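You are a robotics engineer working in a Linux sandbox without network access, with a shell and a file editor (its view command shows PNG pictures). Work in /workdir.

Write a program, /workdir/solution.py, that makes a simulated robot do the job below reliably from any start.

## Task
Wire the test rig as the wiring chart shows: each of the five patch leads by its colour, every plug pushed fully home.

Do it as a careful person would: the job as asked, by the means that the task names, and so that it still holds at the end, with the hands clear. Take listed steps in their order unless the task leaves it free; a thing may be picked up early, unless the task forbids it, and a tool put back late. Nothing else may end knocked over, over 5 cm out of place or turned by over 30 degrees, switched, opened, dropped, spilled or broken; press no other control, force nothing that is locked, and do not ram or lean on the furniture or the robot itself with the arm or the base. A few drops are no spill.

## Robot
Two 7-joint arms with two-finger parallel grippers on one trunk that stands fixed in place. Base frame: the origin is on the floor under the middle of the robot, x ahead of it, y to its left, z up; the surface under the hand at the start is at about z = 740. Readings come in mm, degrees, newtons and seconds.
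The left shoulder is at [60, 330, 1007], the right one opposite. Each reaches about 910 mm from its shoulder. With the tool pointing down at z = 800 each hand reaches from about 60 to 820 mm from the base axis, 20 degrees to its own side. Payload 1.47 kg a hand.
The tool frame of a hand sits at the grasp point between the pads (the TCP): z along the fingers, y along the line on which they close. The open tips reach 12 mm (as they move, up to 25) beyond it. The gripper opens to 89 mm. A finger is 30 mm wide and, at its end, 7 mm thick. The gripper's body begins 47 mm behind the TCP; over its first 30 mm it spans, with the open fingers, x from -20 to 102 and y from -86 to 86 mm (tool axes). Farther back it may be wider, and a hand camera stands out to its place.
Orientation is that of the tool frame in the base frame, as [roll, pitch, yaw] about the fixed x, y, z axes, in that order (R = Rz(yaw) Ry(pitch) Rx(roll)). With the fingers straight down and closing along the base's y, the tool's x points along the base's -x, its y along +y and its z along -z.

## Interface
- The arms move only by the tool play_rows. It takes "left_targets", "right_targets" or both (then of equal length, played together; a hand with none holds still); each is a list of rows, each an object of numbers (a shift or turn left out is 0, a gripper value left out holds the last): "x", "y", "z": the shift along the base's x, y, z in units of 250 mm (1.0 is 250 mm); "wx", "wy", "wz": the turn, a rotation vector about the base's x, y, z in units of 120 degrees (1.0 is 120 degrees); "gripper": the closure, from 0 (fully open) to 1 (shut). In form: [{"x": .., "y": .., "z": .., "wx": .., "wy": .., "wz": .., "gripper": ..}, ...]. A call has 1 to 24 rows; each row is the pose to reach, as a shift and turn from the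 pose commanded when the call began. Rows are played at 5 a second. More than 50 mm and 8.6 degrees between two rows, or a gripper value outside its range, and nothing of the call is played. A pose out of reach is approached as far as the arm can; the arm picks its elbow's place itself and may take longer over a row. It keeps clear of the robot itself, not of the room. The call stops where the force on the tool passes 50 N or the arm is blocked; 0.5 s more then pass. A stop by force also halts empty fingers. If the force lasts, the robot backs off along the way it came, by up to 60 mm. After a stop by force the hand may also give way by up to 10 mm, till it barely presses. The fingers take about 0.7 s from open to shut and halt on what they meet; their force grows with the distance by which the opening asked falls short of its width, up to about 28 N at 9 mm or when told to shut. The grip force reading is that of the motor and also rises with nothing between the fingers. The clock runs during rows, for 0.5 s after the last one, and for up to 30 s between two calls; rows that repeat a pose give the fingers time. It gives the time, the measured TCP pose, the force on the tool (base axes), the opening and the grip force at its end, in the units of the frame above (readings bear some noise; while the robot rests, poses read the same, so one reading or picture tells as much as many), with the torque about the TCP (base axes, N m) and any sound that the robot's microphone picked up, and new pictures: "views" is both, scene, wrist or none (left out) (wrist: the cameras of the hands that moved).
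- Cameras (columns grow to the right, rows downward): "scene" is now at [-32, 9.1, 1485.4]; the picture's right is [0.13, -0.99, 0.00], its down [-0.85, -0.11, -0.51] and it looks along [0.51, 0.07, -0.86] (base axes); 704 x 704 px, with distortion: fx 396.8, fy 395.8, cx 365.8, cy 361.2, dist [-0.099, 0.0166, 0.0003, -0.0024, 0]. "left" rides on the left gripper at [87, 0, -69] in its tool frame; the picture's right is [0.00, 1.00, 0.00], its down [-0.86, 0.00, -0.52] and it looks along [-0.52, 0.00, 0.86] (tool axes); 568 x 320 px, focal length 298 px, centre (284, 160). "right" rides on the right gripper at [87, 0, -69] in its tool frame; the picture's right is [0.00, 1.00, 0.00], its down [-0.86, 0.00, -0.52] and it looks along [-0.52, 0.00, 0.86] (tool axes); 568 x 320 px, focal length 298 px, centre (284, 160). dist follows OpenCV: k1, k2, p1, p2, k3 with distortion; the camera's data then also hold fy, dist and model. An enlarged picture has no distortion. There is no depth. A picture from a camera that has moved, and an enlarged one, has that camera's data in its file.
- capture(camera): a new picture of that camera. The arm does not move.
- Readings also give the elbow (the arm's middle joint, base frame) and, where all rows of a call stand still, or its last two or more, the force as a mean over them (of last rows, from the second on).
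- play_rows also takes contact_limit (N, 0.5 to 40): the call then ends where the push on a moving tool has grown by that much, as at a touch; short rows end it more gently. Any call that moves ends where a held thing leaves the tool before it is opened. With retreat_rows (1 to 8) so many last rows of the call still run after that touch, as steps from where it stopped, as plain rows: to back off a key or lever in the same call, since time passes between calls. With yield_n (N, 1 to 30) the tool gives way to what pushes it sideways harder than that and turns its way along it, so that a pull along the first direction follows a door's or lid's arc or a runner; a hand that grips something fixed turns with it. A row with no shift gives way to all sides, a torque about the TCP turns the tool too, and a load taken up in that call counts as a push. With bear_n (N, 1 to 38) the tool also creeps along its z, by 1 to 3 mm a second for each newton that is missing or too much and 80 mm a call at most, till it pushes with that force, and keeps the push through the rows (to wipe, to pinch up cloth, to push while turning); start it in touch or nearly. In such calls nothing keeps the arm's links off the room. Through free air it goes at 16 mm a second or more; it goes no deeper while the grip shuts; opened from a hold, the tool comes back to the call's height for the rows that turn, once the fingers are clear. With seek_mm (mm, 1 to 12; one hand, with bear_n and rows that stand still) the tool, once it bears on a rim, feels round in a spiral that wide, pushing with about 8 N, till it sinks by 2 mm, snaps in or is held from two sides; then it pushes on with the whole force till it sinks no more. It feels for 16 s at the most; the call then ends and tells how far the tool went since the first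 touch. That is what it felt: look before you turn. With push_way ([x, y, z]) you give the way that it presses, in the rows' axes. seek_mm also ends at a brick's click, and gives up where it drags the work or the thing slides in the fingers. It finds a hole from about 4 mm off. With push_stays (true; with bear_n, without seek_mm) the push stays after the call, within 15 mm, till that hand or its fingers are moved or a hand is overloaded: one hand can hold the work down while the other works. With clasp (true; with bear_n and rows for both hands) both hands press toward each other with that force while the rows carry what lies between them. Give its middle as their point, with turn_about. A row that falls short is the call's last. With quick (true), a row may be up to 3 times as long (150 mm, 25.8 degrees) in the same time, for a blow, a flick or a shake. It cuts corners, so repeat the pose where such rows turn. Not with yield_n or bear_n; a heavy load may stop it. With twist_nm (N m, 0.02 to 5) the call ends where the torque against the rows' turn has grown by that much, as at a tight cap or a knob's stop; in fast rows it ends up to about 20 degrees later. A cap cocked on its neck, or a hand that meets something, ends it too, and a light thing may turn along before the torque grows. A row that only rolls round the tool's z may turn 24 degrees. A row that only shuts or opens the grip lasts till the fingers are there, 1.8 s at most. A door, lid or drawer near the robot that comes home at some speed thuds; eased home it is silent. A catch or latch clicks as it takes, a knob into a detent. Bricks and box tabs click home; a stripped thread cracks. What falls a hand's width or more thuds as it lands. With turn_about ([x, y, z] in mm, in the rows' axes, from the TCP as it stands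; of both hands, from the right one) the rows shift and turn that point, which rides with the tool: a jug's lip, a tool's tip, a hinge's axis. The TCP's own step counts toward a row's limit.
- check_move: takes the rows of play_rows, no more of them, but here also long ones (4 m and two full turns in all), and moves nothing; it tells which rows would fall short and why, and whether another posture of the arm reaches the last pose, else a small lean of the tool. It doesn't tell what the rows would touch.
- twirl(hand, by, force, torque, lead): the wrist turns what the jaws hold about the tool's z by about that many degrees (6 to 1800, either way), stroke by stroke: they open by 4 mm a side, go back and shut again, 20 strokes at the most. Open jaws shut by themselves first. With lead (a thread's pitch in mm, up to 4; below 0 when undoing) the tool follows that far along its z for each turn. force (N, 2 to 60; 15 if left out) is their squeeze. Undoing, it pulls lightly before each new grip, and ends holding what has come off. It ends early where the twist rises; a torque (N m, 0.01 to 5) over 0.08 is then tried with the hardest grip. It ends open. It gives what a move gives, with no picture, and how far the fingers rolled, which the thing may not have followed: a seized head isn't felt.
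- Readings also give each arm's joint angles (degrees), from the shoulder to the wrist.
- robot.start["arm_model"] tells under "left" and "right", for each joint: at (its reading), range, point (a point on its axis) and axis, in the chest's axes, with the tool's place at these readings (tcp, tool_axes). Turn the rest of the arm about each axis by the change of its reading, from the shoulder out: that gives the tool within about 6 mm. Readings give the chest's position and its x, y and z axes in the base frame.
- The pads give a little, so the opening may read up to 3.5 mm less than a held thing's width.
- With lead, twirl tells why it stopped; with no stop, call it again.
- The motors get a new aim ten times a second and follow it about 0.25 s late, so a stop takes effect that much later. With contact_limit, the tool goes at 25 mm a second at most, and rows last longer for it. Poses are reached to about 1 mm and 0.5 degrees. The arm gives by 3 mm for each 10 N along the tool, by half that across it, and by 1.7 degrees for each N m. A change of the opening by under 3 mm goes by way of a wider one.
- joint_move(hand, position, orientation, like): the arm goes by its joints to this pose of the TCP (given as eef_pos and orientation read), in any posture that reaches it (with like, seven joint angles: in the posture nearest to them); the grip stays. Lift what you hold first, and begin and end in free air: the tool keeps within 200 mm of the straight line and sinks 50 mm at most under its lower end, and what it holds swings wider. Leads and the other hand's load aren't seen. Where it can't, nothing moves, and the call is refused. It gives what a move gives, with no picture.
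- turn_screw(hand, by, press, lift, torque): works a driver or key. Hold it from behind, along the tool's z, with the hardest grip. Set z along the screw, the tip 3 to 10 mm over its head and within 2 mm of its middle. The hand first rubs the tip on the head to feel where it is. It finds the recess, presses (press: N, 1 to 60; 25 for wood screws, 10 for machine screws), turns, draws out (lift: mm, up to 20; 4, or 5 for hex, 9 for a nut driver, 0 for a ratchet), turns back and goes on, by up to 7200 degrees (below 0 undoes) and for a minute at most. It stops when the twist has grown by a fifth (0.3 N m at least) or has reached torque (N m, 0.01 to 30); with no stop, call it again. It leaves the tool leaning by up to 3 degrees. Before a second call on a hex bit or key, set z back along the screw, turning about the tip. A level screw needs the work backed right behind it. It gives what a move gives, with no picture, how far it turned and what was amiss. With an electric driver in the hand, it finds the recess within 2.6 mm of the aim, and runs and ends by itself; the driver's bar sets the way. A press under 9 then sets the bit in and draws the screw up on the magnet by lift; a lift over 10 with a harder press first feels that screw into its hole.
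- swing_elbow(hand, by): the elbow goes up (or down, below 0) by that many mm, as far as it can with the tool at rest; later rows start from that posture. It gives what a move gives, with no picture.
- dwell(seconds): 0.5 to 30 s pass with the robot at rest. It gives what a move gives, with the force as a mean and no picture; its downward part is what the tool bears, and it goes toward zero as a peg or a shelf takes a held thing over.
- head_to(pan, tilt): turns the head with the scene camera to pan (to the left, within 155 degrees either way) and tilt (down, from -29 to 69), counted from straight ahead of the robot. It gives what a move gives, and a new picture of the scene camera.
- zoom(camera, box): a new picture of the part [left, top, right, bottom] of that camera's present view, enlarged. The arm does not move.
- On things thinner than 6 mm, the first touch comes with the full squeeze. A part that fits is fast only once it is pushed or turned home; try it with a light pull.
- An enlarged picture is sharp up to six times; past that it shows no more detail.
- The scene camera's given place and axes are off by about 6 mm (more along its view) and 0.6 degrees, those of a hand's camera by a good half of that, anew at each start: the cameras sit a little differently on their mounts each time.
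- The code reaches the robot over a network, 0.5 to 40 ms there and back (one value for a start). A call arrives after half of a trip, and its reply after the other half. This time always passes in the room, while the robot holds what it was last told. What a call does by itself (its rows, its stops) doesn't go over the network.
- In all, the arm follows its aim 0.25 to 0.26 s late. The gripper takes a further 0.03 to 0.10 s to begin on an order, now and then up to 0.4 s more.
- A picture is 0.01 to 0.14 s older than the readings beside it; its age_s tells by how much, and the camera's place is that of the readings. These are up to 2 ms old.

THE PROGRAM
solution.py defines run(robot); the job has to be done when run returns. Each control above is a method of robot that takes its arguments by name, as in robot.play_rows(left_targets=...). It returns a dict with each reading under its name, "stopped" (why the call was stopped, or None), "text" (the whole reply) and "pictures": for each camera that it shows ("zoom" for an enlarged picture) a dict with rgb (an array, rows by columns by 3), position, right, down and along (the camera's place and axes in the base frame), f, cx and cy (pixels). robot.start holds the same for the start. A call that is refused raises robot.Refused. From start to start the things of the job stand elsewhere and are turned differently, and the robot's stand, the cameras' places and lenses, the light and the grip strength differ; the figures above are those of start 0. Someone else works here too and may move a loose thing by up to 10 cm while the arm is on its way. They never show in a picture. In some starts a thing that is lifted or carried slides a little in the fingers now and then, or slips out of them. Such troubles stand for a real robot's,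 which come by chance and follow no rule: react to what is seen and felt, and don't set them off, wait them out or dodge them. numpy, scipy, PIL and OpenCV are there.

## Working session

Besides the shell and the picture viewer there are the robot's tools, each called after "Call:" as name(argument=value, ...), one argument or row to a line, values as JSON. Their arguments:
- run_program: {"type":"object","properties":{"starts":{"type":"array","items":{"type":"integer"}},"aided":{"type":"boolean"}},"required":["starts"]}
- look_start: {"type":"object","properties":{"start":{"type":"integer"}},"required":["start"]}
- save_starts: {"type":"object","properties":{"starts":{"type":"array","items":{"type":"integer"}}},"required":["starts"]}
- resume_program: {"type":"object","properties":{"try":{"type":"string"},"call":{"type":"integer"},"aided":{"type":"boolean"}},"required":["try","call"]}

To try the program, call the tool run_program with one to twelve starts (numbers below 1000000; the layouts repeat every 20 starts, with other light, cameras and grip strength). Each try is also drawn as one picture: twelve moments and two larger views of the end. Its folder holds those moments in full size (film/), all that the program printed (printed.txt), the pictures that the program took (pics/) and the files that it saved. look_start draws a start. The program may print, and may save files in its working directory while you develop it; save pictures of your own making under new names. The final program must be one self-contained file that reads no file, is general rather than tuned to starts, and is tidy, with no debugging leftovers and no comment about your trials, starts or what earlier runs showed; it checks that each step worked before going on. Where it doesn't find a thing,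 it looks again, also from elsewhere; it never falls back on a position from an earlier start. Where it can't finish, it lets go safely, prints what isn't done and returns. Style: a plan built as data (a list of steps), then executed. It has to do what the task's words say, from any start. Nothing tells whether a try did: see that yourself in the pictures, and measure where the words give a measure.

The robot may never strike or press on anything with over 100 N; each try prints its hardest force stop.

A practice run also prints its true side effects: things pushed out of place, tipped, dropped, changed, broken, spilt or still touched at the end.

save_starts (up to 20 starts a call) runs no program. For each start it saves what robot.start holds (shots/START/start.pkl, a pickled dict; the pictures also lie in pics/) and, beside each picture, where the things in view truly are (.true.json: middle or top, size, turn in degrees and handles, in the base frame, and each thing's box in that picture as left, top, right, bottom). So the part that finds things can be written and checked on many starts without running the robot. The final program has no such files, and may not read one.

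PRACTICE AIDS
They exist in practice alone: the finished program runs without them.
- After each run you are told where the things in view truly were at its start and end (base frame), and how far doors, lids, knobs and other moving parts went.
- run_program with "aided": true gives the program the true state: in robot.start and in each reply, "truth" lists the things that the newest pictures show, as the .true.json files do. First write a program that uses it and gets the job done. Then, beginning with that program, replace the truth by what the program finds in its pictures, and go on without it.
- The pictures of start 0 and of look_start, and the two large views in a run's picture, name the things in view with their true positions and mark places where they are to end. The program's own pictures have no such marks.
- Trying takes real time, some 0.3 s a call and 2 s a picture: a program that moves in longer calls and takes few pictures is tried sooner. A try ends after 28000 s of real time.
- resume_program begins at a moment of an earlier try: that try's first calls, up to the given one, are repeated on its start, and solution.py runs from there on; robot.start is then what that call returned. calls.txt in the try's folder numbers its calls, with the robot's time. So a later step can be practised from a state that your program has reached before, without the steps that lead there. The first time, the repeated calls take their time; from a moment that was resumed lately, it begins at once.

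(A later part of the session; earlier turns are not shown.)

```bash
cd /workdir; cat src/b_see.py
```

```text
# ---------------------------------------------------------------- pictures

def camera_frame(picture):
    axes = np.stack([picture["right"], picture["down"], picture["along"]], 1)
    return Frame(np.array(picture["position"], float), Rotation.from_matrix(axes).as_matrix())


def sample(image, u, v):
    return cv2.remap(image, u.astype(np.float32), v.astype(np.float32), cv2.INTER_LINEAR,
                     borderMode=cv2.BORDER_REPLICATE)


class View:
    """A picture without distortion, scaled so that the load's grey panel reads 1."""

    def __init__(self, picture, mount_error, grey):
        self.given = camera_frame(picture)
        self.camera, self.f = nudged(self.given, mount_error), picture["f"]
        self.fingers, self.blind = [], []       # boxes that hide a plug; boxes against which it is not told
        self.centre = np.array([picture["cx"], picture["cy"]]) - 0.5
        self.image = cv2.GaussianBlur(picture["rgb"].astype(np.float32), (0, 0), 0.7) / np.float32(grey)

    def pixels(self, points, camera=None):
        p = inward(camera or self.camera, points)
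        return self.centre + self.f * p[..., :2] / np.maximum(p[..., 2:], 1.0)

    def scale(self, points):
        """Pixels to a mm at these points."""
        return self.f / np.maximum(inward(self.camera, points)[..., 2], 1.0)

    def shows(self, pixels, margin=0.0):
        size = np.array(self.image.shape[1::-1]) - 1
        return np.all((pixels >= margin) & (pixels <= size - margin), axis=-1)

    def ray(self, pixel):
        return self.camera.at, unit(self.camera.axes @ np.append((pixel - self.centre) / self.f, 1))

    def colours(self, pixels):
        return sample(self.image, np.atleast_2d(pixels[..., 0]), np.atleast_2d(pixels[..., 1]))


def colour_level(rgb, colour, strictness=1.0):
    """How far pixels lie beyond the level from which they count as of a lead colour."""
    if colour == "black":
        tint = np.maximum(np.ptp(rgb, axis=-1) - 0.03, 0)
        return -np.log(rgb.max(axis=-1) + 1.5 * tint + 0.05) - strictness * BLACK_LEVEL
    logs = np.log(rgb + 0.05)
    return np.min([logs @ np.float32(weights) - strictness * level for weights, level in HUES[colour]], axis=0)


def likeness(level):
    return np.clip(0.5 + level / 0.2, 0, 1)


def peak_offset(before, at, after):
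    return np.clip(0.5 * (after - before) / np.maximum(2 * at - before - after, 1e-9), -0.5, 0.5)


# ---------------------------------------------------------------- the rig and the chart

def ring_map(view, plane, half_size, step, radius, width):
    """On a plane's grid: how well a circle's edge lies round each point, from 0 to 1."""
    a, b = np.meshgrid(*(np.arange(-h, h + step / 2, step) for h in half_size), indexing="ij")
    pixels = view.pixels(outward(plane, np.stack([a, b, 0 * a], -1)))
    flat = cv2.GaussianBlur(np.sqrt(view.colours(pixels)), (0, 0), max(0.3 / step, 0.5))
    slope = (cv2.Sobel(flat, cv2.CV_32F, 0, 1) + 1j * cv2.Sobel(flat, cv2.CV_32F, 1, 0)) / (8 * step)
    edges = (slope ** 2).sum(axis=2) * view.shows(pixels)
    edges /= np.abs(edges) + 0.04 ** 2
    n = int((radius + 3 * width) / step)
    a, b = np.mgrid[-n:n + 1, -n:n + 1] * step
    ring = np.exp(-0.5 * ((np.hypot(a, b) - radius) / width) ** 2)
    return fftconvolve(edges, ring / ring.sum() * np.exp(-2j * np.arctan2(b, a)), "same").real


def ring_centre(view, guess, reach):
    """The middle of the socket ring near a point, at that point's height, or None."""
    step, half = 0.25, reach + RING_RADIUS + 2
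    if not view.shows(view.pixels(guess), RING_RADIUS * view.scale(guess)):
        return None
    score = ring_map(view, Frame(guess, np.eye(3)), (half, half), step, RING_RADIUS, 0.5)
    rim = int((RING_RADIUS + 2) / step)
    inner = score[rim:-rim, rim:-rim]
    i, j = np.add(np.unravel_index(inner.argmax(), inner.shape), rim)
    if score[i, j] < 0.45:
        return None
    cell = [i + peak_offset(*score[i - 1:i + 2, j]), j + peak_offset(*score[i, j - 1:j + 2])]
    return guess + np.append(np.array(cell) * step - half, 0)


def match_rings(view, pattern, guess, reach, plane, half_size):
    """The standing frame within reach (x, y, yaw) of a guess at which a pattern of rings fits
    best, and how well it fits."""
    score = ring_map(view, plane, half_size, 1.0, RING_RADIUS + 0.3, 1.0).astype(np.float32)
    eye = inward(plane, view.camera.at)
    best = np.array([*guess.at[:2], heading(guess)])
    for spans, steps, slack in ((reach, (5, 5, 1.5), 9), ((8, 8, 2), (1, 1, 0.5), 3)):
        blurred = cv2.GaussianBlur(maximum_filter(score, slack), (0, 0), 1.0)
        xs, ys, yaws = (c + np.arange(-s, s + d / 2, d) for c, s, d in zip(best, spans, steps))
        places = np.array(list(product(xs, ys, [guess.at[2]])))
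        fits = []
        for yaw in yaws:
            p = inward(plane, places[:, None] + pattern @ turn(UP * yaw).T)
            p = eye + (p - eye) * (eye[2] / (eye[2] - p[..., 2:]))
            fits.append(sample(blurred, p[..., 1] + half_size[1], p[..., 0] + half_size[0]).mean(axis=1))
        k, i = np.unravel_index(np.argmax(fits), (len(yaws), len(places)))
        best = np.array([*places[i, :2], yaws[k]])
    return standing(best[0], best[1], guess.at[2], best[2]), float(fits[k][i])


def match_rig(view, guess, reach):
    plane = Frame(guess.at + 55 * UP, np.eye(3))
    return match_rings(view, SOCKET_POINTS, guess, reach, plane, (reach[0] + 150, reach[1] + 220))


def match_chart(view, guess, reach):
    axes = guess.axes @ np.stack([CHART_UP, [0, 1, 0], np.cross(CHART_UP, [0, 1, 0])], 1)
    plane = Frame(outward(guess, 188 * CHART_UP), axes)
    return match_rings(view, CHART_DOTS, guess, reach, plane, (reach[0] + 120, reach[1] + 240))


def read_wiring(view, chart):
    """For each lead colour, the sockets whose dots in the chart's diagram have that colour."""
    spot = np.array([a * CHART_UP + [0, b, 0] for a, b in product((-2, -1, 0, 1, 2), repeat=2)])
    wiring = {colour: [] for colour in COLOURS}
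    for name, dot in zip(SOCKETS, CHART_DOTS):
        dot_pixels = view.pixels(outward(chart, dot + spot))
        rgb = np.median(view.colours(dot_pixels)[0], axis=0)
        levels = {colour: colour_level(rgb, colour, 0.55) for colour in COLOURS}
        colour = max(levels, key=levels.get)
        if levels[colour] > 0:
            wiring[colour].append(name)
    return wiring


def sight_rings(view, rig):
    """The numbers of the sockets whose rings a view shows near their places, and their pixels."""
    centres = [ring_centre(view, point, 5) for point in outward(rig, SOCKET_POINTS)]
    numbers = [k for k, centre in enumerate(centres) if centre is not None]
    return numbers, view.pixels(np.reshape([centres[k] for k in numbers], (-1, 3)))


def adjust(rig, sightings):
    """The rig's frame and each camera's error on its mount that best explain the sightings:
    (camera, view, socket numbers, their pixels)."""
    cameras = sorted({sighting[0] for sighting in sightings})

    def split(x):
        return standing(*x[:4]), dict(zip(cameras, x[4:].reshape(-1, 6)))

    def misfit(x):
        frame, errors = split(x)
        parts = [[(x[2] - TABLE_Z) / 2.0]]
        for camera, error in errors.items():
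            parts.append(error / np.repeat((6, 0.6) if camera == "scene" else (3.5, 0.35), 3))
        for camera, view, numbers, pixels in sightings:
            points = outward(frame, SOCKET_POINTS[numbers])
            miss = (view.pixels(points, nudged(view.given, errors[camera])) - pixels) / view.scale(points)[:, None]
            parts.append(miss.ravel() / (0.4 if camera == "scene" else 0.2))
        return np.concatenate(parts)

    start = np.concatenate([rig.at, [heading(rig)], np.zeros(6 * len(cameras))])
    rough = least_squares(misfit, start)
    return split(least_squares(misfit, rough.x, loss="soft_l1").x)


# ---------------------------------------------------------------- plugs

def plug_spots(view, colour, scale):
    """Places in a picture that look like a plug's body: (score, pixel, direction of the pin)."""
    zoom = 0.5 / scale
    glare = cv2.getStructuringElement(cv2.MORPH_ELLIPSE, (2 * int(5 * scale) + 1,) * 2)
    level = cv2.morphologyEx(colour_level(view.image, colour, (1 + PALEST[colour]) / 2), cv2.MORPH_CLOSE, glare)
    like = cv2.resize(likeness(level), None, fx=zoom, fy=zoom, interpolation=cv2.INTER_AREA)
    v, u = np.mgrid[-28:29:2, -28:29:2]
    angles = np.radians(np.arange(0, 360, 15))
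    responses = []
    for angle in angles:
        along = u * np.cos(angle) + v * np.sin(angle)
        side = np.abs(v * np.cos(angle) - u * np.sin(angle))
        parts = ((0.85, (side <= 4.5) & (np.abs(along) <= 12)),
                 (0.15, (side <= 1.5) & (along >= -24) & (along <= -16)),
                 (-0.5, (side >= 10) & (side <= 13) & (np.abs(along) <= 18)),
                 (-0.3, (side <= 6) & (along >= 21) & (along <= 26)),
                 (-0.25, (side >= 6) & (side <= 11) & (along >= -25) & (along <= -20)))
        kernel = sum(weight * mask / mask.sum() for weight, mask in parts)
        responses.append(cv2.filter2D(like, -1, kernel.astype(np.float32), borderType=cv2.BORDER_REPLICATE))
    best, which = np.max(responses, axis=0), np.argmax(responses, axis=0)
    spots = []
    for v, u in np.argwhere((best == maximum_filter(best, 7)) & (best > 0.42)):
        pixel, angle = (np.array([u, v]) + 0.5) / zoom - 0.5, angles[which[v, u]]
        spots.append((float(best[v, u]), pixel, np.array([np.cos(angle), np.sin(angle)])))
    kept = []
    for spot in sorted(spots, key=lambda s: -s[0]):
        if all(np.linalg.norm(spot[1] - other[1]) > 12 * scale for other in kept):
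            kept.append(spot)
    return kept


def outline(view, plug, colour):
    """Points on the outline of a plug where a view can show it, and their outward normals."""
    eye = inward(plug, view.camera.at)
    sight = along(eye, unit(-eye))

    def flat(points):
        p = inward(sight, points)
        return (p[..., :2] / p[..., 2:] * np.linalg.norm(eye)).astype(np.float32)

    core = np.array(list(product((-1, 1), repeat=3))) * (BODY - ROUNDING)
    hull = core[cv2.convexHull(flat(core), returnPoints=False)[:, 0]]
    points, normals = [], []
    for a, b in zip(hull, np.roll(hull, -1, axis=0)):
        normal = unit(np.cross(b - a, a - eye))
        normal *= np.sign(normal @ a)
        count = int(np.linalg.norm(flat(b) - flat(a)) / (2.0 if a[2] != b[2] else 0.8))
        for share in (np.arange(count) + 0.5) / max(count, 1):
            points.append(a + share * (b - a) + ROUNDING * normal)
            normals.append(normal)
    across = unit(np.cross(UP, eye) + 1e-9)
    clear = [p[2] > 0 or abs(p @ across) > BOOT[0][1] + 0.6 for p in points]
    for (z, radius), normal in product(np.linspace(*BOOT, 5), (across, -across)):
        points.append(z * UP + radius * normal)
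        normals.append(normal)
        clear.append(cv2.pointPolygonTest(flat(hull), flat(points[-1]).tolist(), True) < -ROUNDING - 0.8)
    points, normals = outward(plug, points)[clear], (normals @ plug.axes.T)[clear]
    seen = view.shows(view.pixels(points), 4)
    for boxes, depth in ((view.fingers, 1e6 if colour == "black" else 1), (view.blind, 1e6)):
        for box in boxes:
            seen &= crossings(box, view.camera.at, points - normals) > depth
    return points[seen], normals[seen]


def find_edges(view, plug, colour, reach):
    """Along the outline's normals: how many mm farther out the colour ends, and how surely."""
    points, normals = outline(view, plug, colour)
    if not len(points):
        return points, normals, np.zeros(0), np.zeros(0)
    step, pad = 0.2, 5
    offsets = np.arange(-round(reach / step) - pad, round(reach / step) + pad + 1) * step
    lines = points[:, None] + normals[:, None] * offsets[:, None]
    beside = 0.4 * np.cross(normals, unit(points - view.camera.at))[:, None]
    rgb = sum(view.colours(view.pixels(lines + k * beside)) for k in (-1, 0, 1)) / 3
    level = colour_level(rgb, colour, PALEST[colour])
    inside, outside = level[:, :-2 * pad], level[:, 2 * pad:]
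    sure = likeness(inside) * np.clip((inside - outside - 0.05) / 0.2, 0, 1)
    root = np.sqrt(rgb)
    slope = np.linalg.norm(root[:, pad + 1:1 - pad] - root[:, pad - 1:-1 - pad], axis=2)
    offsets = offsets[pad:-pad]
    score = slope * sure * (1 - 0.7 * likeness(outside)) * np.exp(-0.7 * (offsets / reach) ** 2)
    best = np.clip(np.argmax(score, axis=1), 1, len(offsets) - 2)
    rows = np.arange(len(points))
    found = offsets[best] + step * peak_offset(*(slope[rows, best + k] for k in (-1, 0, 1)))
    return points, normals, found, sure[rows, best] * np.clip(slope[rows, best] / 0.03, 0, 1)


def outline_share(view, plug, colour):
    """The share of a plug's outline that lies on edges of its colour."""
    _, _, found, sure = find_edges(view, plug, colour, 1.5)
    return float(np.sum(sure * np.exp(-(found / 0.7) ** 2)) / max(len(found), 12))


def fit_plug(views, plug, colour, prior=None, slack=(30, 30, 30, 60, 60, 30), reaches=(5, 3, 2, 1.2, 1)):
    """Move a plug's frame till its outline lies on the colour's edges in all views.  Slack says how
    far it may be from the prior, along and about the prior's axes.  Also gives each view's share
    of the outline that fits."""
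    prior = prior or plug
    for reach in reaches:
        edges = [find_edges(view, plug, colour, reach) for view in views]
        points, normals, found, sure = map(np.concatenate, zip(*edges))
        levers = np.radians(np.cross(points - plug.at, normals))
        slopes = np.vstack([np.hstack([normals @ prior.axes, levers @ prior.axes]), np.eye(6)])
        local = within(prior, plug)
        turned = np.degrees(np.cross(UP, local.axes[:, 2])) + heading(local) * UP
        wanted = np.concatenate([found, -local.at, -turned])
        change = np.zeros(6)
        for _ in range(5):
            left = (wanted - slopes @ change)[:-6]
            weight = np.append(np.sqrt(sure / (1 + (left / (0.25 * reach)) ** 2)) / 0.6, 1 / np.array(slack))
            change = np.linalg.lstsq(slopes * weight[:, None], wanted * weight, rcond=None)[0]
        plug = attached(prior, Frame(local.at + change[:3], turn(change[3:]) @ local.axes))
    return plug, np.array([outline_share(view, plug, colour) for view in views])


def stereo_plugs(views, colour, near, solids):
    """The plugs of a colour that two views show round a point, outside some solid boxes, as
    (share of the outline that fits, plug), the clearest first."""
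    spots = [plug_spots(view, colour, view.scale(near))[:7] for view in views]
    finds = []
    for (_, pixel, way), (_, other_pixel, _) in product(*spots):
        rays = [views[0].ray(pixel), views[1].ray(other_pixel)]
        middle, miss = closest_point(rays)
        if miss > 5 or middle[2] > TABLE_Z + 160 or inside(solids, middle + 15 * UP):
            continue
        sight = rays[0][1]
        flat = unit(views[0].ray(pixel + way)[1] - sight)
        fits = []
        for sign, dip, roll in product((1, -1), np.radians([-30, 0, 30, 60]), (-20, 20)):
            start = along(middle, unit(sign * flat * np.cos(dip) + sight * np.sin(dip)))
            fits.append(fit_plug(views, nudged(start, [0, 0, 0, 0, 0, roll]), colour, reaches=(6, 4, 3, 2)))
        plug, shares = fit_plug(views, max(fits, key=lambda fit: fit[1].sum())[0], colour, reaches=(2, 1.2, 1))
        whole = all(view.shows(view.pixels(plug.at), FRONT * view.scale(plug.at)) for view in views)
        if whole and shares.min() > 0.3 and shares.mean() > 0.55 and not inside(solids, plug.at):
            finds.append((shares.mean(), plug))
    kept = []
    for share, plug in sorted(finds, key=lambda find: -find[0]):
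        if all(np.linalg.norm(plug.at - other.at) > 11 for _, other in kept):
            kept.append((share, plug))
    return kept


def standing_plug(views, colour, socket, ring_colour):
    """The plug of a colour that stands in the socket at a point, or None."""
    home = Frame(socket + FRONT * UP, DOWN)
    for view in views:
        view.blind = [Box(Frame(socket, np.eye(3)), (-9, -9, 0), (9, 9, 2))] if colour == ring_colour else []
    fits = [fit_plug(views, nudged(home, [0, 0, -rise, 0, 0, roll]), colour, home, (0.5, 0.5, 10, 1, 1, 60), (3, 2, 1))
            for rise, roll in product((0, 5, 10), (0, 22, 45, -22))]
    plug, shares = max(fits, key=lambda fit: fit[1].sum())
    return plug if shares.sum() > 0.9 else None


def held_plug(views, colour, prior, width):
    """The plug between the pads, where it may have slid and turned.  A wide grip is on its edges."""
    fits = []
    for tilts in ((0, -20, 20), (-42, 42)):
        for slide, tilt, roll in product((0, -7, 7), tilts, (0,) if width < 14.5 else (-35, 35)):
            start = nudged(nudged(prior, [0, 0, slide, 0, tilt, 0]), [0, 0, 0, 0, 0, roll])
            fits.append(fit_plug(views, start, colour, prior, (8, 1, 8, 2, 25 + abs(tilt), 3 + abs(roll))))
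        plug, shares = max(fits, key=lambda fit: fit[1].sum())
        if shares.min() > 0.75:
            break
    return plug, shares


def follow_pin(view, plug):
    """A plug's frame, tipped about its y if the pin's edges then clearly fit better to a side view."""
    def fit(frame):
        across = unit(np.cross(frame.axes[:, 2], frame.at - view.camera.at))
        axis = outward(frame, np.outer(FRONT + np.arange(2, PIN - 2, 0.5), UP))
        lines = axis[:, None] + np.outer(np.add.outer([-PIN_RADIUS, PIN_RADIUS], [-0.35, 0.35]), across)
        steps = np.linalg.norm(np.diff(np.sqrt(view.colours(view.pixels(lines))), axis=1)[:, ::2], axis=2)
        return np.mean(steps / (steps + 0.06))

    changes = np.array(list(product(np.arange(-1, 1.1, 0.25), np.arange(-9, 9.1, 0.5))))
    frames = [nudged(nudged(plug, [shift, 0, FRONT, 0, tilt, 0]), [0, 0, -FRONT, 0, 0, 0]) for shift, tilt in changes]
    scores = [fit(frame) for frame in frames] - changes ** 2 @ [0.05, 0.001]
    return frames[scores.argmax()] if scores.max() > max(0.58, fit(plug) + 0.08) else plug


def clutter(view, plug):
    """How much contrast a view shows beside a plug, where the fingers come down."""
    strips = [[(-BODY[0], side * y, z) for y in range(14, 23)] for side, z in product((1, -1), range(-15, 15, 3))]
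    rgb = view.colours(view.pixels(outward(along(plug.at, plug.axes[:, 2]), strips)))
    return np.abs(np.diff(rgb, axis=1)).mean()
```

```bash
cd /workdir; cat src/c_move.py
```

```text
# ---------------------------------------------------------------- the hands

def other_hand(hand):
    return "right" if hand == "left" else "left"


def tool_frame(pose):
    return Frame(np.array(pose[:3], float), Rotation.from_euler("ZXY", pose[3:], degrees=True).as_matrix() @ DOWN)


def tool_pose(hand, frame):
    """A tool frame as a pose whose yaw lies on the side to which that wrist turns freely."""
    yaw, roll, lean = Rotation.from_matrix(frame.axes @ DOWN).as_euler("ZXY", degrees=True)
    return np.array([*frame.at, SIDE[hand] * ((SIDE[hand] * yaw + 70) % 360 - 70), roll, lean])


def shifted(pose, by):
    return pose + np.append(by, np.zeros(3))


def drawn_back(pose, distance):
    """A pose moved back along the fingers."""
    return shifted(pose, -distance * tool_frame(pose).axes[:, 2])


def at_height(pose, z):
    return np.array([*pose[:2], z, *pose[3:]])


def eased(start, end, count):
    """Poses from one to another, with a gentle start and end."""
    return [start + (end - start) * (1 - np.cos(np.pi * k / count)) / 2 for k in range(1, count + 1)]


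def grip_frame(slant, depth):
    """A plug in the tool frame.  It lies at a slant to the pads' end, which stays behind the body's
    front face and reaches past the plug's axis by depth."""
    axes = turn([0, 90 - slant, 0])
    ahead = 3.5 - FRONT - 2 * PAD_CORNER[0] * np.cos(np.radians(slant))
    return Frame(PAD_CORNER + axes @ [depth, 0, ahead], axes)


def finger_boxes(width):
    boxes = []
    for box in FINGER_BOXES:
        corners = np.array(box, float) + [0, width / 2, 0]
        boxes += [np.sort(corners * [1, sign, 1], axis=0) for sign in (1, -1)]
    return boxes


@lru_cache(maxsize=None)
def gripper_points(width):
    grids = [np.meshgrid(*(np.linspace(a, b, int((b - a) / 11) + 2) for a, b in zip(*box)))
             for box in finger_boxes(width) + HAND_BOXES]
    return np.concatenate([np.reshape(grid, (3, -1)).T for grid in grids])


def collides(poses, width, obstacles):
    return inside(obstacles, np.concatenate([outward(tool_frame(pose), gripper_points(width)) for pose in poses]))


def cramp(hand, poses):
    """By how much the wrist comes too near to its shoulder on the way through poses."""
    wrists = [drawn_back(pose, WRIST_BEHIND)[:3] for a, b in zip(poses, poses[1:]) for pose in np.linspace(a, b, 5)]
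    return max(0, WRIST_ROOM - np.linalg.norm(wrists - LEFT_SHOULDER * [1, SIDE[hand], 1], axis=1).min())


class Body:
    """The robot's arms and head, with its latest readings."""

    def __init__(self, robot):
        self.robot, self.state = robot, robot.start
        self.sounds, self.at_rest = "", True

    def call(self, control, **arguments):
        try:
            reply = getattr(self.robot, control)(**arguments)
        except self.robot.Refused as reason:
            raise Trouble(f"{control} was refused: {reason}")
        self.sounds += "".join(line for line in reply["text"].splitlines() if line.startswith("heard"))
        if "left_eef_pos" in reply:
            self.state, self.at_rest = reply, False
        return reply

    def rest(self):
        """Let the last move die away."""
        if not self.at_rest:
            self.call("dwell", seconds=0.5)
            self.at_rest = True

    def frame(self, hand):
        axes = Rotation.from_euler("xyz", self.state[f"{hand}_orientation"], degrees=True).as_matrix()
        return Frame(np.array(self.state[f"{hand}_eef_pos"], float), axes)

    def pose(self, hand):
        return tool_pose(hand, self.frame(hand))

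    def width(self, hand):
        return self.state[f"{hand}_width"]

    def wound_up(self, hand):
        strays = np.abs(np.subtract(self.state[f"{hand}_joint angles"], EASY_POSTURE))
        return np.any(strays[[0, 2, 4]] > (50, 55, 100))

    def holds(self, hand):
        return 6 < self.width(hand) < 20 and self.state[f"{hand}_finger_force"] > 12

    def rows(self, hand, poses, step, sweep):
        """Rows through poses from where the hand is, each with the number of the pose it leads to."""
        start, last, rows = self.frame(hand), self.pose(hand), []
        for number, pose in enumerate(poses):
            way = pose - last
            count = max(1, int(np.ceil(max(np.linalg.norm(way[:3]) / step, np.abs(way[3:]).sum() / sweep))))
            for k in range(1, count + 1):
                frame = tool_frame(last + way * k / count)
                spin = Rotation.from_matrix(frame.axes @ start.axes.T).as_rotvec(degrees=True)
                values = np.append((frame.at - start.at) / 250, spin / 120).tolist()
                rows.append((number, dict(zip(("x", "y", "z", "wx", "wy", "wz"), values))))
            last = pose
        return rows

    def can_reach(self, hand, poses):
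        rows = [row for _, row in self.rows(hand, poses, 300, 50)]
        try:
            return "every row is in reach" in self.robot.check_move(**{f"{hand}_targets": rows})["text"]
        except self.robot.Refused:
            return False

    def move(self, hand, *poses, step=45.0, opening=None, touch=None):
        """Go through poses.  With touch (N), stop at a contact and tell whether there was one."""
        options = {"contact_limit": touch} if touch else {}
        grip = {} if opening is None else {"gripper": 1 - opening / 89}
        held = self.holds(hand) and opening is None
        for _ in range(6):
            rows = self.rows(hand, poses, step, 8.0)
            self.call("play_rows", **{f"{hand}_targets": [{**row, **grip} for _, row in rows[:24]]}, **options)
            if held and not self.holds(hand):
                raise Trouble("the plug left the fingers")
            if self.state["stopped"] or len(rows) <= 24:
                break
            poses = poses[rows[24][0]:]
        if self.state["stopped"] and touch:
            return True
        if self.state["stopped"] or np.linalg.norm(self.frame(hand).at - poses[-1][:3]) > 15:
            raise Trouble(f"the {hand} hand did not arrive: {self.state['stopped']}")
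        return False

    def settle(self, hand, local, target, tolerance):
        """Work off what a move left of the way, till a point of the tool is at a target."""
        for _ in range(4):
            miss = target - outward(self.frame(hand), local)
            if np.linalg.norm(miss * [1, 1, 0.4]) < tolerance:
                return
            if np.linalg.norm(miss) > 10:
                raise Trouble(f"the {hand} hand strays from its way")
            self.move(hand, shifted(self.pose(hand), 0.7 * miss))

    def unwind(self, hand, pose):
        """Go through free air to a pose, in a posture far from the joints' ends."""
        frame = tool_frame(pose)
        self.call("joint_move", hand=hand, position=frame.at.tolist(), like=EASY_POSTURE,
                  orientation=Rotation.from_matrix(frame.axes).as_euler("xyz", degrees=True).tolist())

    def grip(self, hand, opening):
        self.call("play_rows", **{f"{hand}_targets": [{"gripper": 1 - opening / 89}] * 2})

    def press(self, hand, force):
        self.call("play_rows", **{f"{hand}_targets": [{"z": 0.0}] * 8}, bear_n=force, push_way=[0, 0, -1])


class Eyes:
    """The three cameras, with what is known of their mounts and their colour casts."""

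    def __init__(self, body):
        self.body, self.pictures = body, dict(body.state["pictures"])
        self.mounts = {hand: within(body.frame(hand), camera_frame(self.pictures[hand])) for hand in SIDE}
        self.errors = {camera: np.zeros(6) for camera in self.pictures}
        self.greys = {camera: np.full(3, 150.0) for camera in self.pictures}

    def turn_head(self, point):
        x, y, z = point - self.pictures["scene"]["position"]
        pan, tilt = np.degrees([np.arctan2(y, x), np.arctan2(-z, np.hypot(x, y))])
        self.pictures["scene"] = self.body.call("head_to", pan=float(pan), tilt=float(min(tilt, 68)))["pictures"]["scene"]

    def aim(self, hand, point, distance, yaw, roll, lean):
        """The pose at which a hand's camera faces a point from a distance."""
        camera = attached(tool_frame([0, 0, 0, yaw, roll, lean]), self.mounts[hand])
        return np.array([*(point - outward(camera, distance * UP)), yaw, roll, lean])

    def look(self, camera, point, span):
        """A view enlarged round a point so that its height spans that many mm there."""
        self.body.rest()
        whole = self.pictures[camera]
        frame = camera_frame(whole) if camera == "scene" else attached(self.body.frame(camera), self.mounts[camera])
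        size = np.array(whole["rgb"].shape[1::-1])
        x, y, z = inward(nudged(frame, self.errors[camera]), point)
        half = size / 2 * np.clip(span * whole["f"] / z / size[1], 1 / 6, 0.98)
        middle = np.clip(np.array([whole["cx"], whole["cy"]]) + whole["f"] * np.array([x, y]) / z, half, size - half)
        box = np.round(np.append(middle - half, middle + half)).astype(int).tolist()
        picture = self.body.call("zoom", camera=camera, box=box)["pictures"]["zoom"]
        return View(picture, self.errors[camera], self.greys[camera])
```

```bash
cd /workdir; cat src/d_job.py
```

```text
# ---------------------------------------------------------------- the job

class Job:
    """What is known of the bench, and the steps of the plan."""

    def __init__(self, robot):
        self.body = Body(robot)
        self.eyes = Eyes(self.body)
        self.rig = self.chart = None
        self.sightings, self.overview = [], []
        self.wiring = {}        # socket: the colour it is to get
        self.seated = {}        # socket: the colour that is in it
        self.entered = set()    # the sockets into which a pin has gone
        self.hints = {}         # colour: where a loose plug of it was laid
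        self.missed = []        # the poses at which taking a plug has failed
        self.grips = {}         # hand: the plug that it holds, in the tool frame

    # ------------------------------------------------------------ getting about

    def socket(self, name):
        return outward(self.rig, SOCKETS[name])

    def chart_box(self):
        board = attached(self.chart, Frame(np.zeros(3), turn([0, CHART_LEAN, 0])))
        return Box(board, (-8, -CHART_HALF_WIDTH - 8, -20), (60, CHART_HALF_WIDTH + 8, CHART_HEIGHT + 8))

    def solids(self):
        """The table, the chart and the rig."""
        return ([Box(self.rig, (-2000, -2000, -2000), (2000, 2000, 0)), self.chart_box()]
                + [Box(self.rig, *corners) for corners in RIG_BOXES])

    def obstacles(self, plug_at):
        """What a hand has to keep off while it works on the plug at a point."""
        points = [point for point in map(self.socket, self.seated) if np.linalg.norm((point - plug_at)[:2]) > 5]
        return self.solids() + [Box(Frame(point, self.rig.axes), (-9, -9, 0), (9, 9, 48)) for point in points]

    def route(self, hand, pose):
        """Poses that lead to a pose: straight if it is near, else up, across over everything, and down."""
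        start = self.body.pose(hand)
        tops = [at_height(end, TRAVEL_Z) for end in (start, pose) if end[2] < TRAVEL_Z - 10]
        return [pose] if np.abs(pose - start).max() < 25 else [*tops, pose]

    def travel(self, hand, pose, opening=None):
        self.body.move(hand, *self.route(hand, pose), opening=opening)

    def stand_by_pose(self, hand):
        """Beside the rig, out of the head's view, with the hand's camera on the sockets."""
        return np.array([*outward(self.rig, [-60, 370 * SIDE[hand], 170]), 0, -50 * SIDE[hand], 0])

    def stands_by(self, hand):
        return self.rig and np.abs(self.body.pose(hand) - self.stand_by_pose(hand)).max() < 8

    def stand_by(self, hand):
        if not self.stands_by(hand):
            if self.body.wound_up(hand):
                self.park(hand)
            self.travel(hand, self.stand_by_pose(hand))

    def clear_hands(self):
        for hand in SIDE:
            self.stand_by(hand)

    def park(self, hand):
        """Go high up at the robot's side, and bring the arm into an easy posture."""
        pose = np.array([330, 450 * SIDE[hand], 1060, 0, 0, 0])
        with suppress(Trouble):
            self.travel(hand, pose)
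        self.body.unwind(hand, pose)

    def hand_for(self, *places):
        """The hand on the side of some places, once the other one is out of its way."""
        hand = "left" if inward(self.rig, places)[:, 1].sum() > 0 else "right"
        self.stand_by(other_hand(hand))
        if self.body.wound_up(hand):
            self.park(hand)
        return hand

    # ------------------------------------------------------------ the rig and the chart

    def learn_grey(self, camera, views):
        samples = [view.colours(pixels[view.shows(pixels, 2)])[0] for view in views
                   for pixels in [view.pixels(outward(self.rig, GREY_SPOTS))] if view.shows(pixels, 2).any()]
        self.eyes.greys[camera] = self.eyes.greys[camera] * np.median(np.concatenate(samples), axis=0)

    def sight_rig(self, camera, point, span):
        view = self.eyes.look(camera, point, span)
        rig, _ = match_rig(view, self.rig, (15, 15, 3))
        numbers, pixels = sight_rings(view, rig)
        self.sightings.append((camera, view, numbers, pixels))
        return view, len(numbers)

    def adjust(self):
        self.rig, errors = adjust(self.rig, self.sightings)
        self.eyes.errors.update(errors)

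    def find_rig(self):
        for y in (0, 300, -300):
            ahead = standing(440, y, TABLE_Z, 0)
            self.eyes.turn_head(ahead.at)
            rig, fit = match_rig(self.eyes.look("scene", ahead.at + 55 * UP, 800), ahead, (150, 220, 30))
            if fit > 0.35:
                self.rig, self.sightings = rig, []
                self.eyes.turn_head(rig.at)
                view, count = self.sight_rig("scene", rig.at + 55 * UP, 440)
                if count >= 6:
                    self.adjust()
                    return self.learn_grey("scene", [view])
        raise Trouble("the rig is not in sight")

    def read_chart(self):
        chart = attached(self.rig, standing(190, 0, 0, 0))
        for span, reach in ((800, (100, 250, 21)), (480, (15, 15, 3))):
            view = self.eyes.look("scene", outward(chart, 188 * CHART_UP), span)
            chart, fit = match_chart(view, chart, reach)
        leads = read_wiring(view, chart)
        if fit < 0.3 or any(len(sockets) != 2 for sockets in leads.values()):
            raise Trouble("the chart cannot be read")
        self.chart = chart
        self.wiring = {socket: colour for colour, sockets in leads.items() for socket in sockets}

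    def calibrate(self, hand):
        """Measure how a hand's camera sits, from views of the sockets."""
        side, views, count = SIDE[hand], [], 0
        for place, distance, angles in CALIBRATION_VIEWS:
            point = outward(self.rig, np.multiply(place, [1, side, 1]))
            self.body.move(hand, self.eyes.aim(hand, point, distance, *np.multiply(angles, [side, side, 1])))
            view, seen = self.sight_rig(hand, point, 0.7 * distance)
            views.append(view)
            count += seen
        self.stand_by(hand)
        if count < 15:
            raise Trouble(f"the {hand} camera sees too few sockets")
        self.adjust()
        self.sight_rig(hand, self.rig.at + 60 * UP, 200)
        self.adjust()
        self.learn_grey(hand, views)

    def follow_rig(self):
        """Take the rig's new place if it has been moved."""
        view = self.eyes.look("scene", self.rig.at + 55 * UP, 620)
        (near, near_fit), (far, far_fit) = (match_rig(view, self.rig, reach) for reach in ((0, 0, 0), (110, 110, 15)))
        rig, fit = (far, far_fit) if far_fit > near_fit + 0.1 else (near, near_fit)
        if fit > 0.25 and np.abs(outward(rig, SOCKET_POINTS) - outward(self.rig, SOCKET_POINTS)).max() > 3.5:
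            self.rig = rig

    # ------------------------------------------------------------ finding plugs

    def look_round(self):
        self.clear_hands()
        self.follow_rig()
        self.overview = [self.eyes.look("scene", outward(self.rig, [-30, 290 * side, 0]), 680) for side in (1, -1)]

    def likely_places(self, colour):
        """Where the head's pictures show something like a loose plug, the likeliest first."""
        doubtful = ([Box(self.rig, *corners) for corners in RIG_BOXES]
                    + [Box(tool_frame(self.stand_by_pose(hand)), *HAND_BOUNDS) for hand in SIDE])
        found = []
        for view in self.overview:
            for score, pixel, _ in plug_spots(view, colour, view.scale(self.rig.at)):
                eye, way = view.ray(pixel)
                place = eye + way * (TABLE_Z + 12 - eye[2]) / way[2]
                x, y, _ = inward(self.rig, place)
                if -280 < x < 200 and abs(y) < 600 and crossings(self.chart_box(), eye, place) > 1:
                    found.append((score - 0.5 * any(crossings(box, eye, place) < 1 for box in doubtful), place))
        places = []
        for _, place in sorted(found, key=lambda f: -f[0]):
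            if all(np.linalg.norm(place - other) > 70 for other in places):
                places.append(place)
        return places

    def places(self, colour):
        yield from [self.hints.pop(colour)] if colour in self.hints else self.likely_places(colour)[:1]
        self.look_round()
        yield from self.likely_places(colour)[:4]
        for x, y in product((-150, 30), (0, 300, -300)):
            yield outward(self.rig, [x, y, 12])

    def two_views(self, hand, place, back, lean, span):
        """A place as a hand sees it from two sides, or no views if it is out of reach."""
        poses = [np.array([place[0] - back, place[1] + y * SIDE[hand], TRAVEL_Z, 0, 0, lean]) for y in (80, -50)]
        views = []
        for pose in poses if self.body.can_reach(hand, poses) else []:
            self.travel(hand, pose, 89)
            views.append(self.eyes.look(hand, place, span))
            views[-1].fingers = self.fingers(hand)
        return views

    def loose(self, plug):
        """Whether a plug is neither one that stands in a socket nor just a socket's ring."""
        gaps = np.linalg.norm(outward(self.rig, SOCKET_POINTS) + 8 * UP - plug.at, axis=1)
        return abs(plug.axes[2, 2]) < 0.6 or gaps.min() > 18

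    def find_plugs(self, colour, socket):
        """Search till a loose plug of a colour is seen clearly.  Gives the hand that saw the best
        one, and the plugs there, the most freely lying first."""
        best = (0, "left", [])
        for place in self.places(colour):
            hand = self.hand_for(place, self.socket(socket))
            views = self.two_views(hand, place, 55, 10, 240)
            finds = [find for find in views and stereo_plugs(views, colour, place, self.solids()) if self.loose(find[1])]
            if finds and finds[0][0] > best[0]:
                plugs = [plug for share, plug in finds if share > finds[0][0] - 0.15]
                best = finds[0][0], hand, sorted(plugs, key=lambda plug: sum(clutter(view, plug) for view in views))
            if best[0] > 0.7:
                break
        return best[1:]

    def check_socket(self, views, socket):
        """Note whether the views show a socket's plug home.  Gives the plug if it stands there."""
        point, colour = self.socket(socket), self.wiring[socket]
        plug = standing_plug(views, colour, point, RING_COLOURS.get(socket.split()[-1]))
        self.seated.pop(socket, None)
        if plug and plug.at[2] - FRONT - point[2] < 1.7:
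            self.seated[socket] = colour
        return plug

    def examine(self, socket):
        """Look closely at a socket.  Gives the hand that looked, and the plug if it stands there."""
        point = self.socket(socket)
        hand = self.hand_for(point)
        views = self.two_views(hand, point + 20 * UP, 110, -5, 90)
        return hand, views and self.check_socket(views, socket)

    def inspect(self):
        """Look whether the plugs are still home: from afar, then closely where there is a doubt."""
        self.clear_hands()
        self.follow_rig()
        views = [self.eyes.look(camera, outward(self.rig, [-15, y * side, 80]), span)
                 for hand, side in SIDE.items() for camera, y, span in (("scene", 100, 230), (hand, 70, 170))]
        for socket in list(self.seated):
            self.check_socket(views, socket)
            if socket not in self.seated:
                self.examine(socket)
        self.clear_hands()

    # ------------------------------------------------------------ taking a plug

    def grasps(self, hand, plug, slants):
        """Ways to take a plug as (cost, grip, pose), the best first."""
        level = along(plug.at, plug.axes[:, 2])
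        roll = heading(within(level, plug))
        ways = []
        for slant, depth, spin in product(slants, (8, 6, 4), range(-180, 180, 10)):
            grip = grip_frame(slant, depth)
            pose = tool_pose(hand, carrier(nudged(level, [0, 0, 0, 0, 0, spin]), grip))
            if abs(pose[4]) < 40 and -45 < pose[5] < 68:
                skew = abs((spin - roll + 45) % 90 - 45)
                cost = (abs(slant - slants[0]) / 8 + (8 - depth) / 4 + abs(pose[4]) / 15 + (skew / 12) ** 2
                        + abs(pose[3]) / 60)
                ways.append((cost, grip, pose))
        return sorted(ways, key=lambda way: way[0])

    def free_grasp(self, hand, plug, slants, opening):
        """The best (grip, pose) for a plug that is free and in reach, or None."""
        lowest = min(pin_tip(plug)[2] - 1, plug.at[2] - np.abs(plug.axes[2]) @ BODY)
        ground = Box(standing(*plug.at[:2], min(lowest, plug.at[2] - 6.5), 0), (-60, -60, -20), (60, 60, 0))
        obstacles = self.obstacles(plug.at) + [ground]
        free = (way for way in self.grasps(hand, plug, slants)
                if all(np.abs(way[2] - missed).max() > 10 for missed in self.missed)
                and not collides([drawn_back(way[2], d) for d in (0, 25, STAND_OFF)], opening, obstacles))
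        for _, grip, pose in islice(free, 4):
            if self.body.can_reach(hand, [*self.route(hand, drawn_back(pose, STAND_OFF)), pose]):
                return grip, pose
        return None

    def take(self, hand, plugs, colour, slants):
        """Take the first of some plugs that a hand can get at.  Tells whether there was one."""
        for plug in plugs:
            opening = 22 if abs(plug.axes[2, 2]) < 0.15 else 30
            way = self.free_grasp(hand, plug, slants, opening)
            if way:
                try:
                    self.stand_by(other_hand(hand))
                    self.travel(hand, drawn_back(way[1], STAND_OFF), opening)
                    plug = self.sight_plug(hand, plug, colour)
                    way = self.free_grasp(hand, plug, slants, opening) or way
                    self.close_on(hand, plug, *way)
                except Trouble:
                    self.missed.append(way[1])
                    raise
                return True
        return False

    def fingers(self, hand):
        return [Box(self.body.frame(hand), *box) for box in finger_boxes(self.body.width(hand))]

    def sight_plug(self, hand, plug, colour):
        view = self.eyes.look(hand, plug.at, 90)
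        view.fingers = self.fingers(hand)
        plug, shares = fit_plug([view], plug, colour, slack=(1.5, 1.5, 1.5, 4, 4, 8))
        if shares[0] < 0.35:
            raise Trouble(f"the {colour} plug is no longer in its place")
        return plug

    def close_on(self, hand, plug, grip, pose):
        """Come down on a plug in the plane of the pads, and grip it."""
        across = tool_frame(pose).axes[:, 1]
        lift = 8 * unit(UP - across[2] * across)
        near = shifted(pose, lift)
        self.body.move(hand, drawn_back(near, 25), near, step=15)
        self.body.settle(hand, grip.at, outward(tool_frame(near), grip.at), 1.0)
        self.body.move(hand, shifted(self.body.pose(hand), -lift), step=2, touch=3)
        self.body.grip(hand, 0)
        if not self.body.holds(hand):
            raise Trouble("the fingers missed the plug")
        self.grips[hand] = Frame(within(self.body.frame(hand), plug).at * [1, 0, 1], grip.axes)

    def let_go(self, hand):
        self.body.grip(hand, 24)
        self.body.move(hand, drawn_back(self.body.pose(hand), 60), step=15)

    def put_down(self, hand):
        """Lay the held plug on the free table before the rig."""
        start = self.body.pose(hand)
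        y = np.clip(inward(self.rig, start[:3])[1], -60, 60)
        over = np.array([*outward(self.rig, [-190, y, 170]), 0, 0, 10])
        self.body.move(hand, at_height(start, max(start[2] + 40, over[2])), over, shifted(over, -90 * UP), step=15)
        self.body.move(hand, shifted(over, -145 * UP), step=4, touch=4)
        self.let_go(hand)

    def lay_other_end(self, hand, colour, socket):
        """Lift the lead till its other plug hangs free, and lower that onto the table before the rig."""
        start = self.body.pose(hand)
        y = SOCKETS[socket][1] - 110 * np.sign(SOCKETS[socket][1])
        lean = self.upright(hand, self.rig.at, 0, 0)[5] + 30
        for x in (-235, -215, -190):
            over = np.array([*outward(self.rig, [x, y + 40 * SIDE[hand], 350]), -30 * SIDE[hand], 0, lean])
            top, low = np.array([start[0] - 70, start[1], over[2], 0, 0, lean]), shifted(over, -105 * UP)
            if self.body.can_reach(hand, [top, over, low]):
                break
        self.body.move(hand, shifted(start, 20 * UP), *eased(shifted(start, 20 * UP), top, 21))
        self.body.move(hand, *eased(top, over, 15))
        self.body.move(hand, *eased(over, low, 16))
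        self.hints[colour] = outward(self.rig, [-160, y, 20])

    # ------------------------------------------------------------ plugging in

    def upright(self, hand, point, yaw, height):
        """The pose that holds the plug pin down with its front face at a height over a point."""
        plug = Frame(point + (FRONT + height) * UP, turn(UP * yaw) @ DOWN)
        return tool_pose(hand, carrier(plug, self.grips[hand]))

    def way_in(self, hand, socket):
        """A free yaw for a socket, and the poses that carry the held plug to the hover over it."""
        point, start = self.socket(socket), self.body.pose(hand)
        obstacles, ways = self.obstacles(point), []
        for (back, rise), yaw in product(((70, 10), (10, 70)), (0, 15, -15, 30, -30, 45, -45, 65, 90)):
            yaw = heading(self.rig) + SIDE[hand] * yaw
            home, hover = (self.upright(hand, point, yaw, height) for height in (0, HOVER))
            gate = shifted(hover, turn(UP * yaw) @ [-back, 0, rise])
            lift = [shifted(start, 30 * UP), np.array([*start[:2], gate[2], yaw, 0, 0])] if start[2] < gate[2] else []
            hanging = [shifted(pose, -20 * UP) for pose in np.linspace([start, *lift][-1], gate, 6)]
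            if not collides([*hanging, gate, (hover + gate) / 2, hover, home, drawn_back(home, 30)], 24, obstacles):
                ways.append((cramp(hand, [*lift[1:], gate, hover, home]), yaw, [*lift, gate, hover], home))
        for _, yaw, poses, home in sorted(ways, key=lambda way: way[0]):
            if self.body.can_reach(hand, [*poses, home]):
                return yaw, poses
        raise Trouble(f"the hand has no room at {socket}")

    def sight_grip(self, hand, colour, socket):
        """Measure how the plug lies in the fingers, from both hands and against the socket's ring."""
        point = self.socket(socket)
        views = [self.eyes.look(camera, point + 38 * UP, 100) for camera in (hand, other_hand(hand))]
        for view in views:
            view.fingers = self.fingers(hand)
            ring = ring_centre(view, point, 4)
            if ring is not None:
                view.camera = view.camera._replace(at=view.camera.at + point - ring)
        tool = self.body.frame(hand)
        prior = attached(tool, self.grips[hand])
        plug, shares = held_plug(views, colour, prior, self.body.width(hand))
        if shares.min() < 0.3:
            raise Trouble(f"the {colour} plug cannot be made out in the fingers")
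        pin = plug.axes[:, 2]
        sideways = unit(np.cross(tool.axes[:, 1], pin))
        plug = Frame(plug.at, np.stack([sideways, np.cross(pin, sideways), pin], 1))
        self.grips[hand] = within(tool, follow_pin(views[1], plug))

    def enter(self, hand, colour, socket):
        """Carry the held plug to a socket and bring its pin into the hole."""
        point = self.socket(socket)
        yaw, poses = self.way_in(hand, socket)
        self.body.move(hand, *poses, step=20)
        for aim in AIMS:
            self.sight_grip(hand, colour, socket)
            half_in = self.upright(hand, point, yaw, PIN / 2)
            if half_in[5] > -8 or collides([half_in], 14, self.obstacles(point)):
                raise Trouble(f"the {colour} plug has slid too far in the fingers")
            target, tip = point + [*aim, 0], pin_tip(self.grips[hand])
            self.body.move(hand, self.upright(hand, target, yaw, PIN + 4), step=10)
            self.body.settle(hand, tip, target + 4 * UP, 0.7)
            self.body.move(hand, shifted(self.body.pose(hand), -13 * UP), step=1.5, touch=6)
            if outward(self.body.frame(hand), tip)[2] < point[2] - 3:
                self.entered.add(socket)
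                return
            self.body.move(hand, self.upright(hand, point, yaw, HOVER), step=10)
        raise Trouble(f"the {colour} plug does not enter {socket}")

    def take_higher(self, hand, rise):
        """Take a new hold on a standing plug.  The first move also lets off the arm's push."""
        pose = shifted(self.body.pose(hand), rise * UP)
        self.body.grip(hand, 24)
        self.body.move(hand, shifted(pose, 10 * UP))
        self.body.move(hand, pose)
        self.body.grip(hand, 0)

    def push_home(self, hand, colour, socket):
        """Push till the plug has snapped in with the fingers still clear of the panel."""
        self.body.sounds = ""
        for force in (20, 20, 25, 25):
            self.body.press(hand, force)
            clearance = outward(self.body.frame(hand), PAD_CORNER * [-1, 1, 1])[2] - self.socket(socket)[2]
            if "snap" in self.body.sounds and clearance > 0.8:
                self.seated[socket] = colour
            if socket in self.seated or not self.body.holds(hand):
                break
            self.take_higher(hand, np.clip(6 - clearance, 0, 6))
        self.let_go(hand)
        if socket not in self.seated:
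            raise Trouble(f"the {colour} plug was not felt to go home in {socket}")

    def lay_again(self, colour, socket):
        """Draw a lead's plug out of its socket, to bring the other end within reach."""
        hand, plug = self.examine(socket)
        if plug and self.take(hand, [plug], colour, LEANING_SLANTS):
            self.seated.pop(socket, None)
            self.body.move(hand, shifted(self.body.pose(hand), 25 * UP), step=4)
            self.lay_other_end(hand, colour, socket)
            self.enter(hand, colour, socket)
            self.push_home(hand, colour, socket)

    def fetch(self, colour, socket):
        """Take a loose plug so that it can be put in, and give the hand that holds it."""
        hand, plugs = self.find_plugs(colour, socket)
        for slants, hand in product((LEANING_SLANTS, UPRIGHT_SLANTS), (hand, other_hand(hand))):
            if self.take(hand, plugs, colour, slants):
                if slants == LEANING_SLANTS:
                    return hand
                raise Trouble(f"the {colour} plug has to be laid down afresh")
        for other in [name for name in self.seated if self.seated[name] == colour]:
            self.lay_again(colour, other)
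        raise Trouble(f"no loose {colour} plug was within reach")

    def connect(self, colour, socket):
        if socket in self.entered:
            hand, plug = self.examine(socket)
            if plug and socket not in self.seated:
                if not self.take(hand, [plug], colour, LEANING_SLANTS):
                    raise Trouble(f"the {colour} plug stands high in {socket}, out of the fingers' reach")
                self.push_home(hand, colour, socket)
        if socket not in self.seated:
            hand = self.fetch(colour, socket)
            if colour not in self.seated.values():
                self.lay_other_end(hand, colour, socket)
            self.enter(hand, colour, socket)
            self.push_home(hand, colour, socket)

    def recover(self):
        """After a trouble: put down what is held, and take the hands out of the way."""
        self.overview = []
        for hand in SIDE:
            with suppress(Trouble):
                if self.body.holds(hand):
                    self.put_down(hand)
            with suppress(Trouble):
                if not self.stands_by(hand):
                    with suppress(Trouble):
                        self.let_go(hand)
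                    self.park(hand)

    def wiring_plan(self):
        """The leads from the back of the rig to its front, each from its outer socket inward."""
        def order(socket):
            lead = [SOCKETS[name][0] for name, colour in self.wiring.items() if colour == self.wiring[socket]]
            return -sum(lead), self.wiring[socket], -abs(SOCKETS[socket][1])
        return [("connect", self.wiring[socket], socket) for socket in sorted(self.wiring, key=order)
                if socket not in self.seated]


PREPARATION = [("park", "left"), ("park", "right"), ("find_rig",), ("read_chart",), ("calibrate", "left"),
               ("calibrate", "right"), ("look_round",)]
ATTEMPTS, ROUNDS = 7, 3


def attempt(job, name, *arguments):
    """Carry out a step, again if need be.  Tells whether it worked."""
    for _ in range(ATTEMPTS):
        try:
            getattr(job, name)(*arguments)
            return True
        except (Trouble, ValueError, cv2.error) as trouble:
            print(f"{name} {' '.join(arguments)}: {trouble}")
            job.recover()
    return False


def run(robot):
    job = Job(robot)
    if not all(attempt(job, *step) for step in PREPARATION):
        print("Not done: no lead is connected.")
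        return
    for _ in range(ROUNDS):
        plan = job.wiring_plan()
        if plan:
            for step in plan + [("inspect",)]:
                attempt(job, *step)
    missing = [f"{colour} to {socket}" for _, colour, socket in job.wiring_plan()]
    print(f"Not done: {', '.join(missing)}." if missing else "All five leads are connected.")
```

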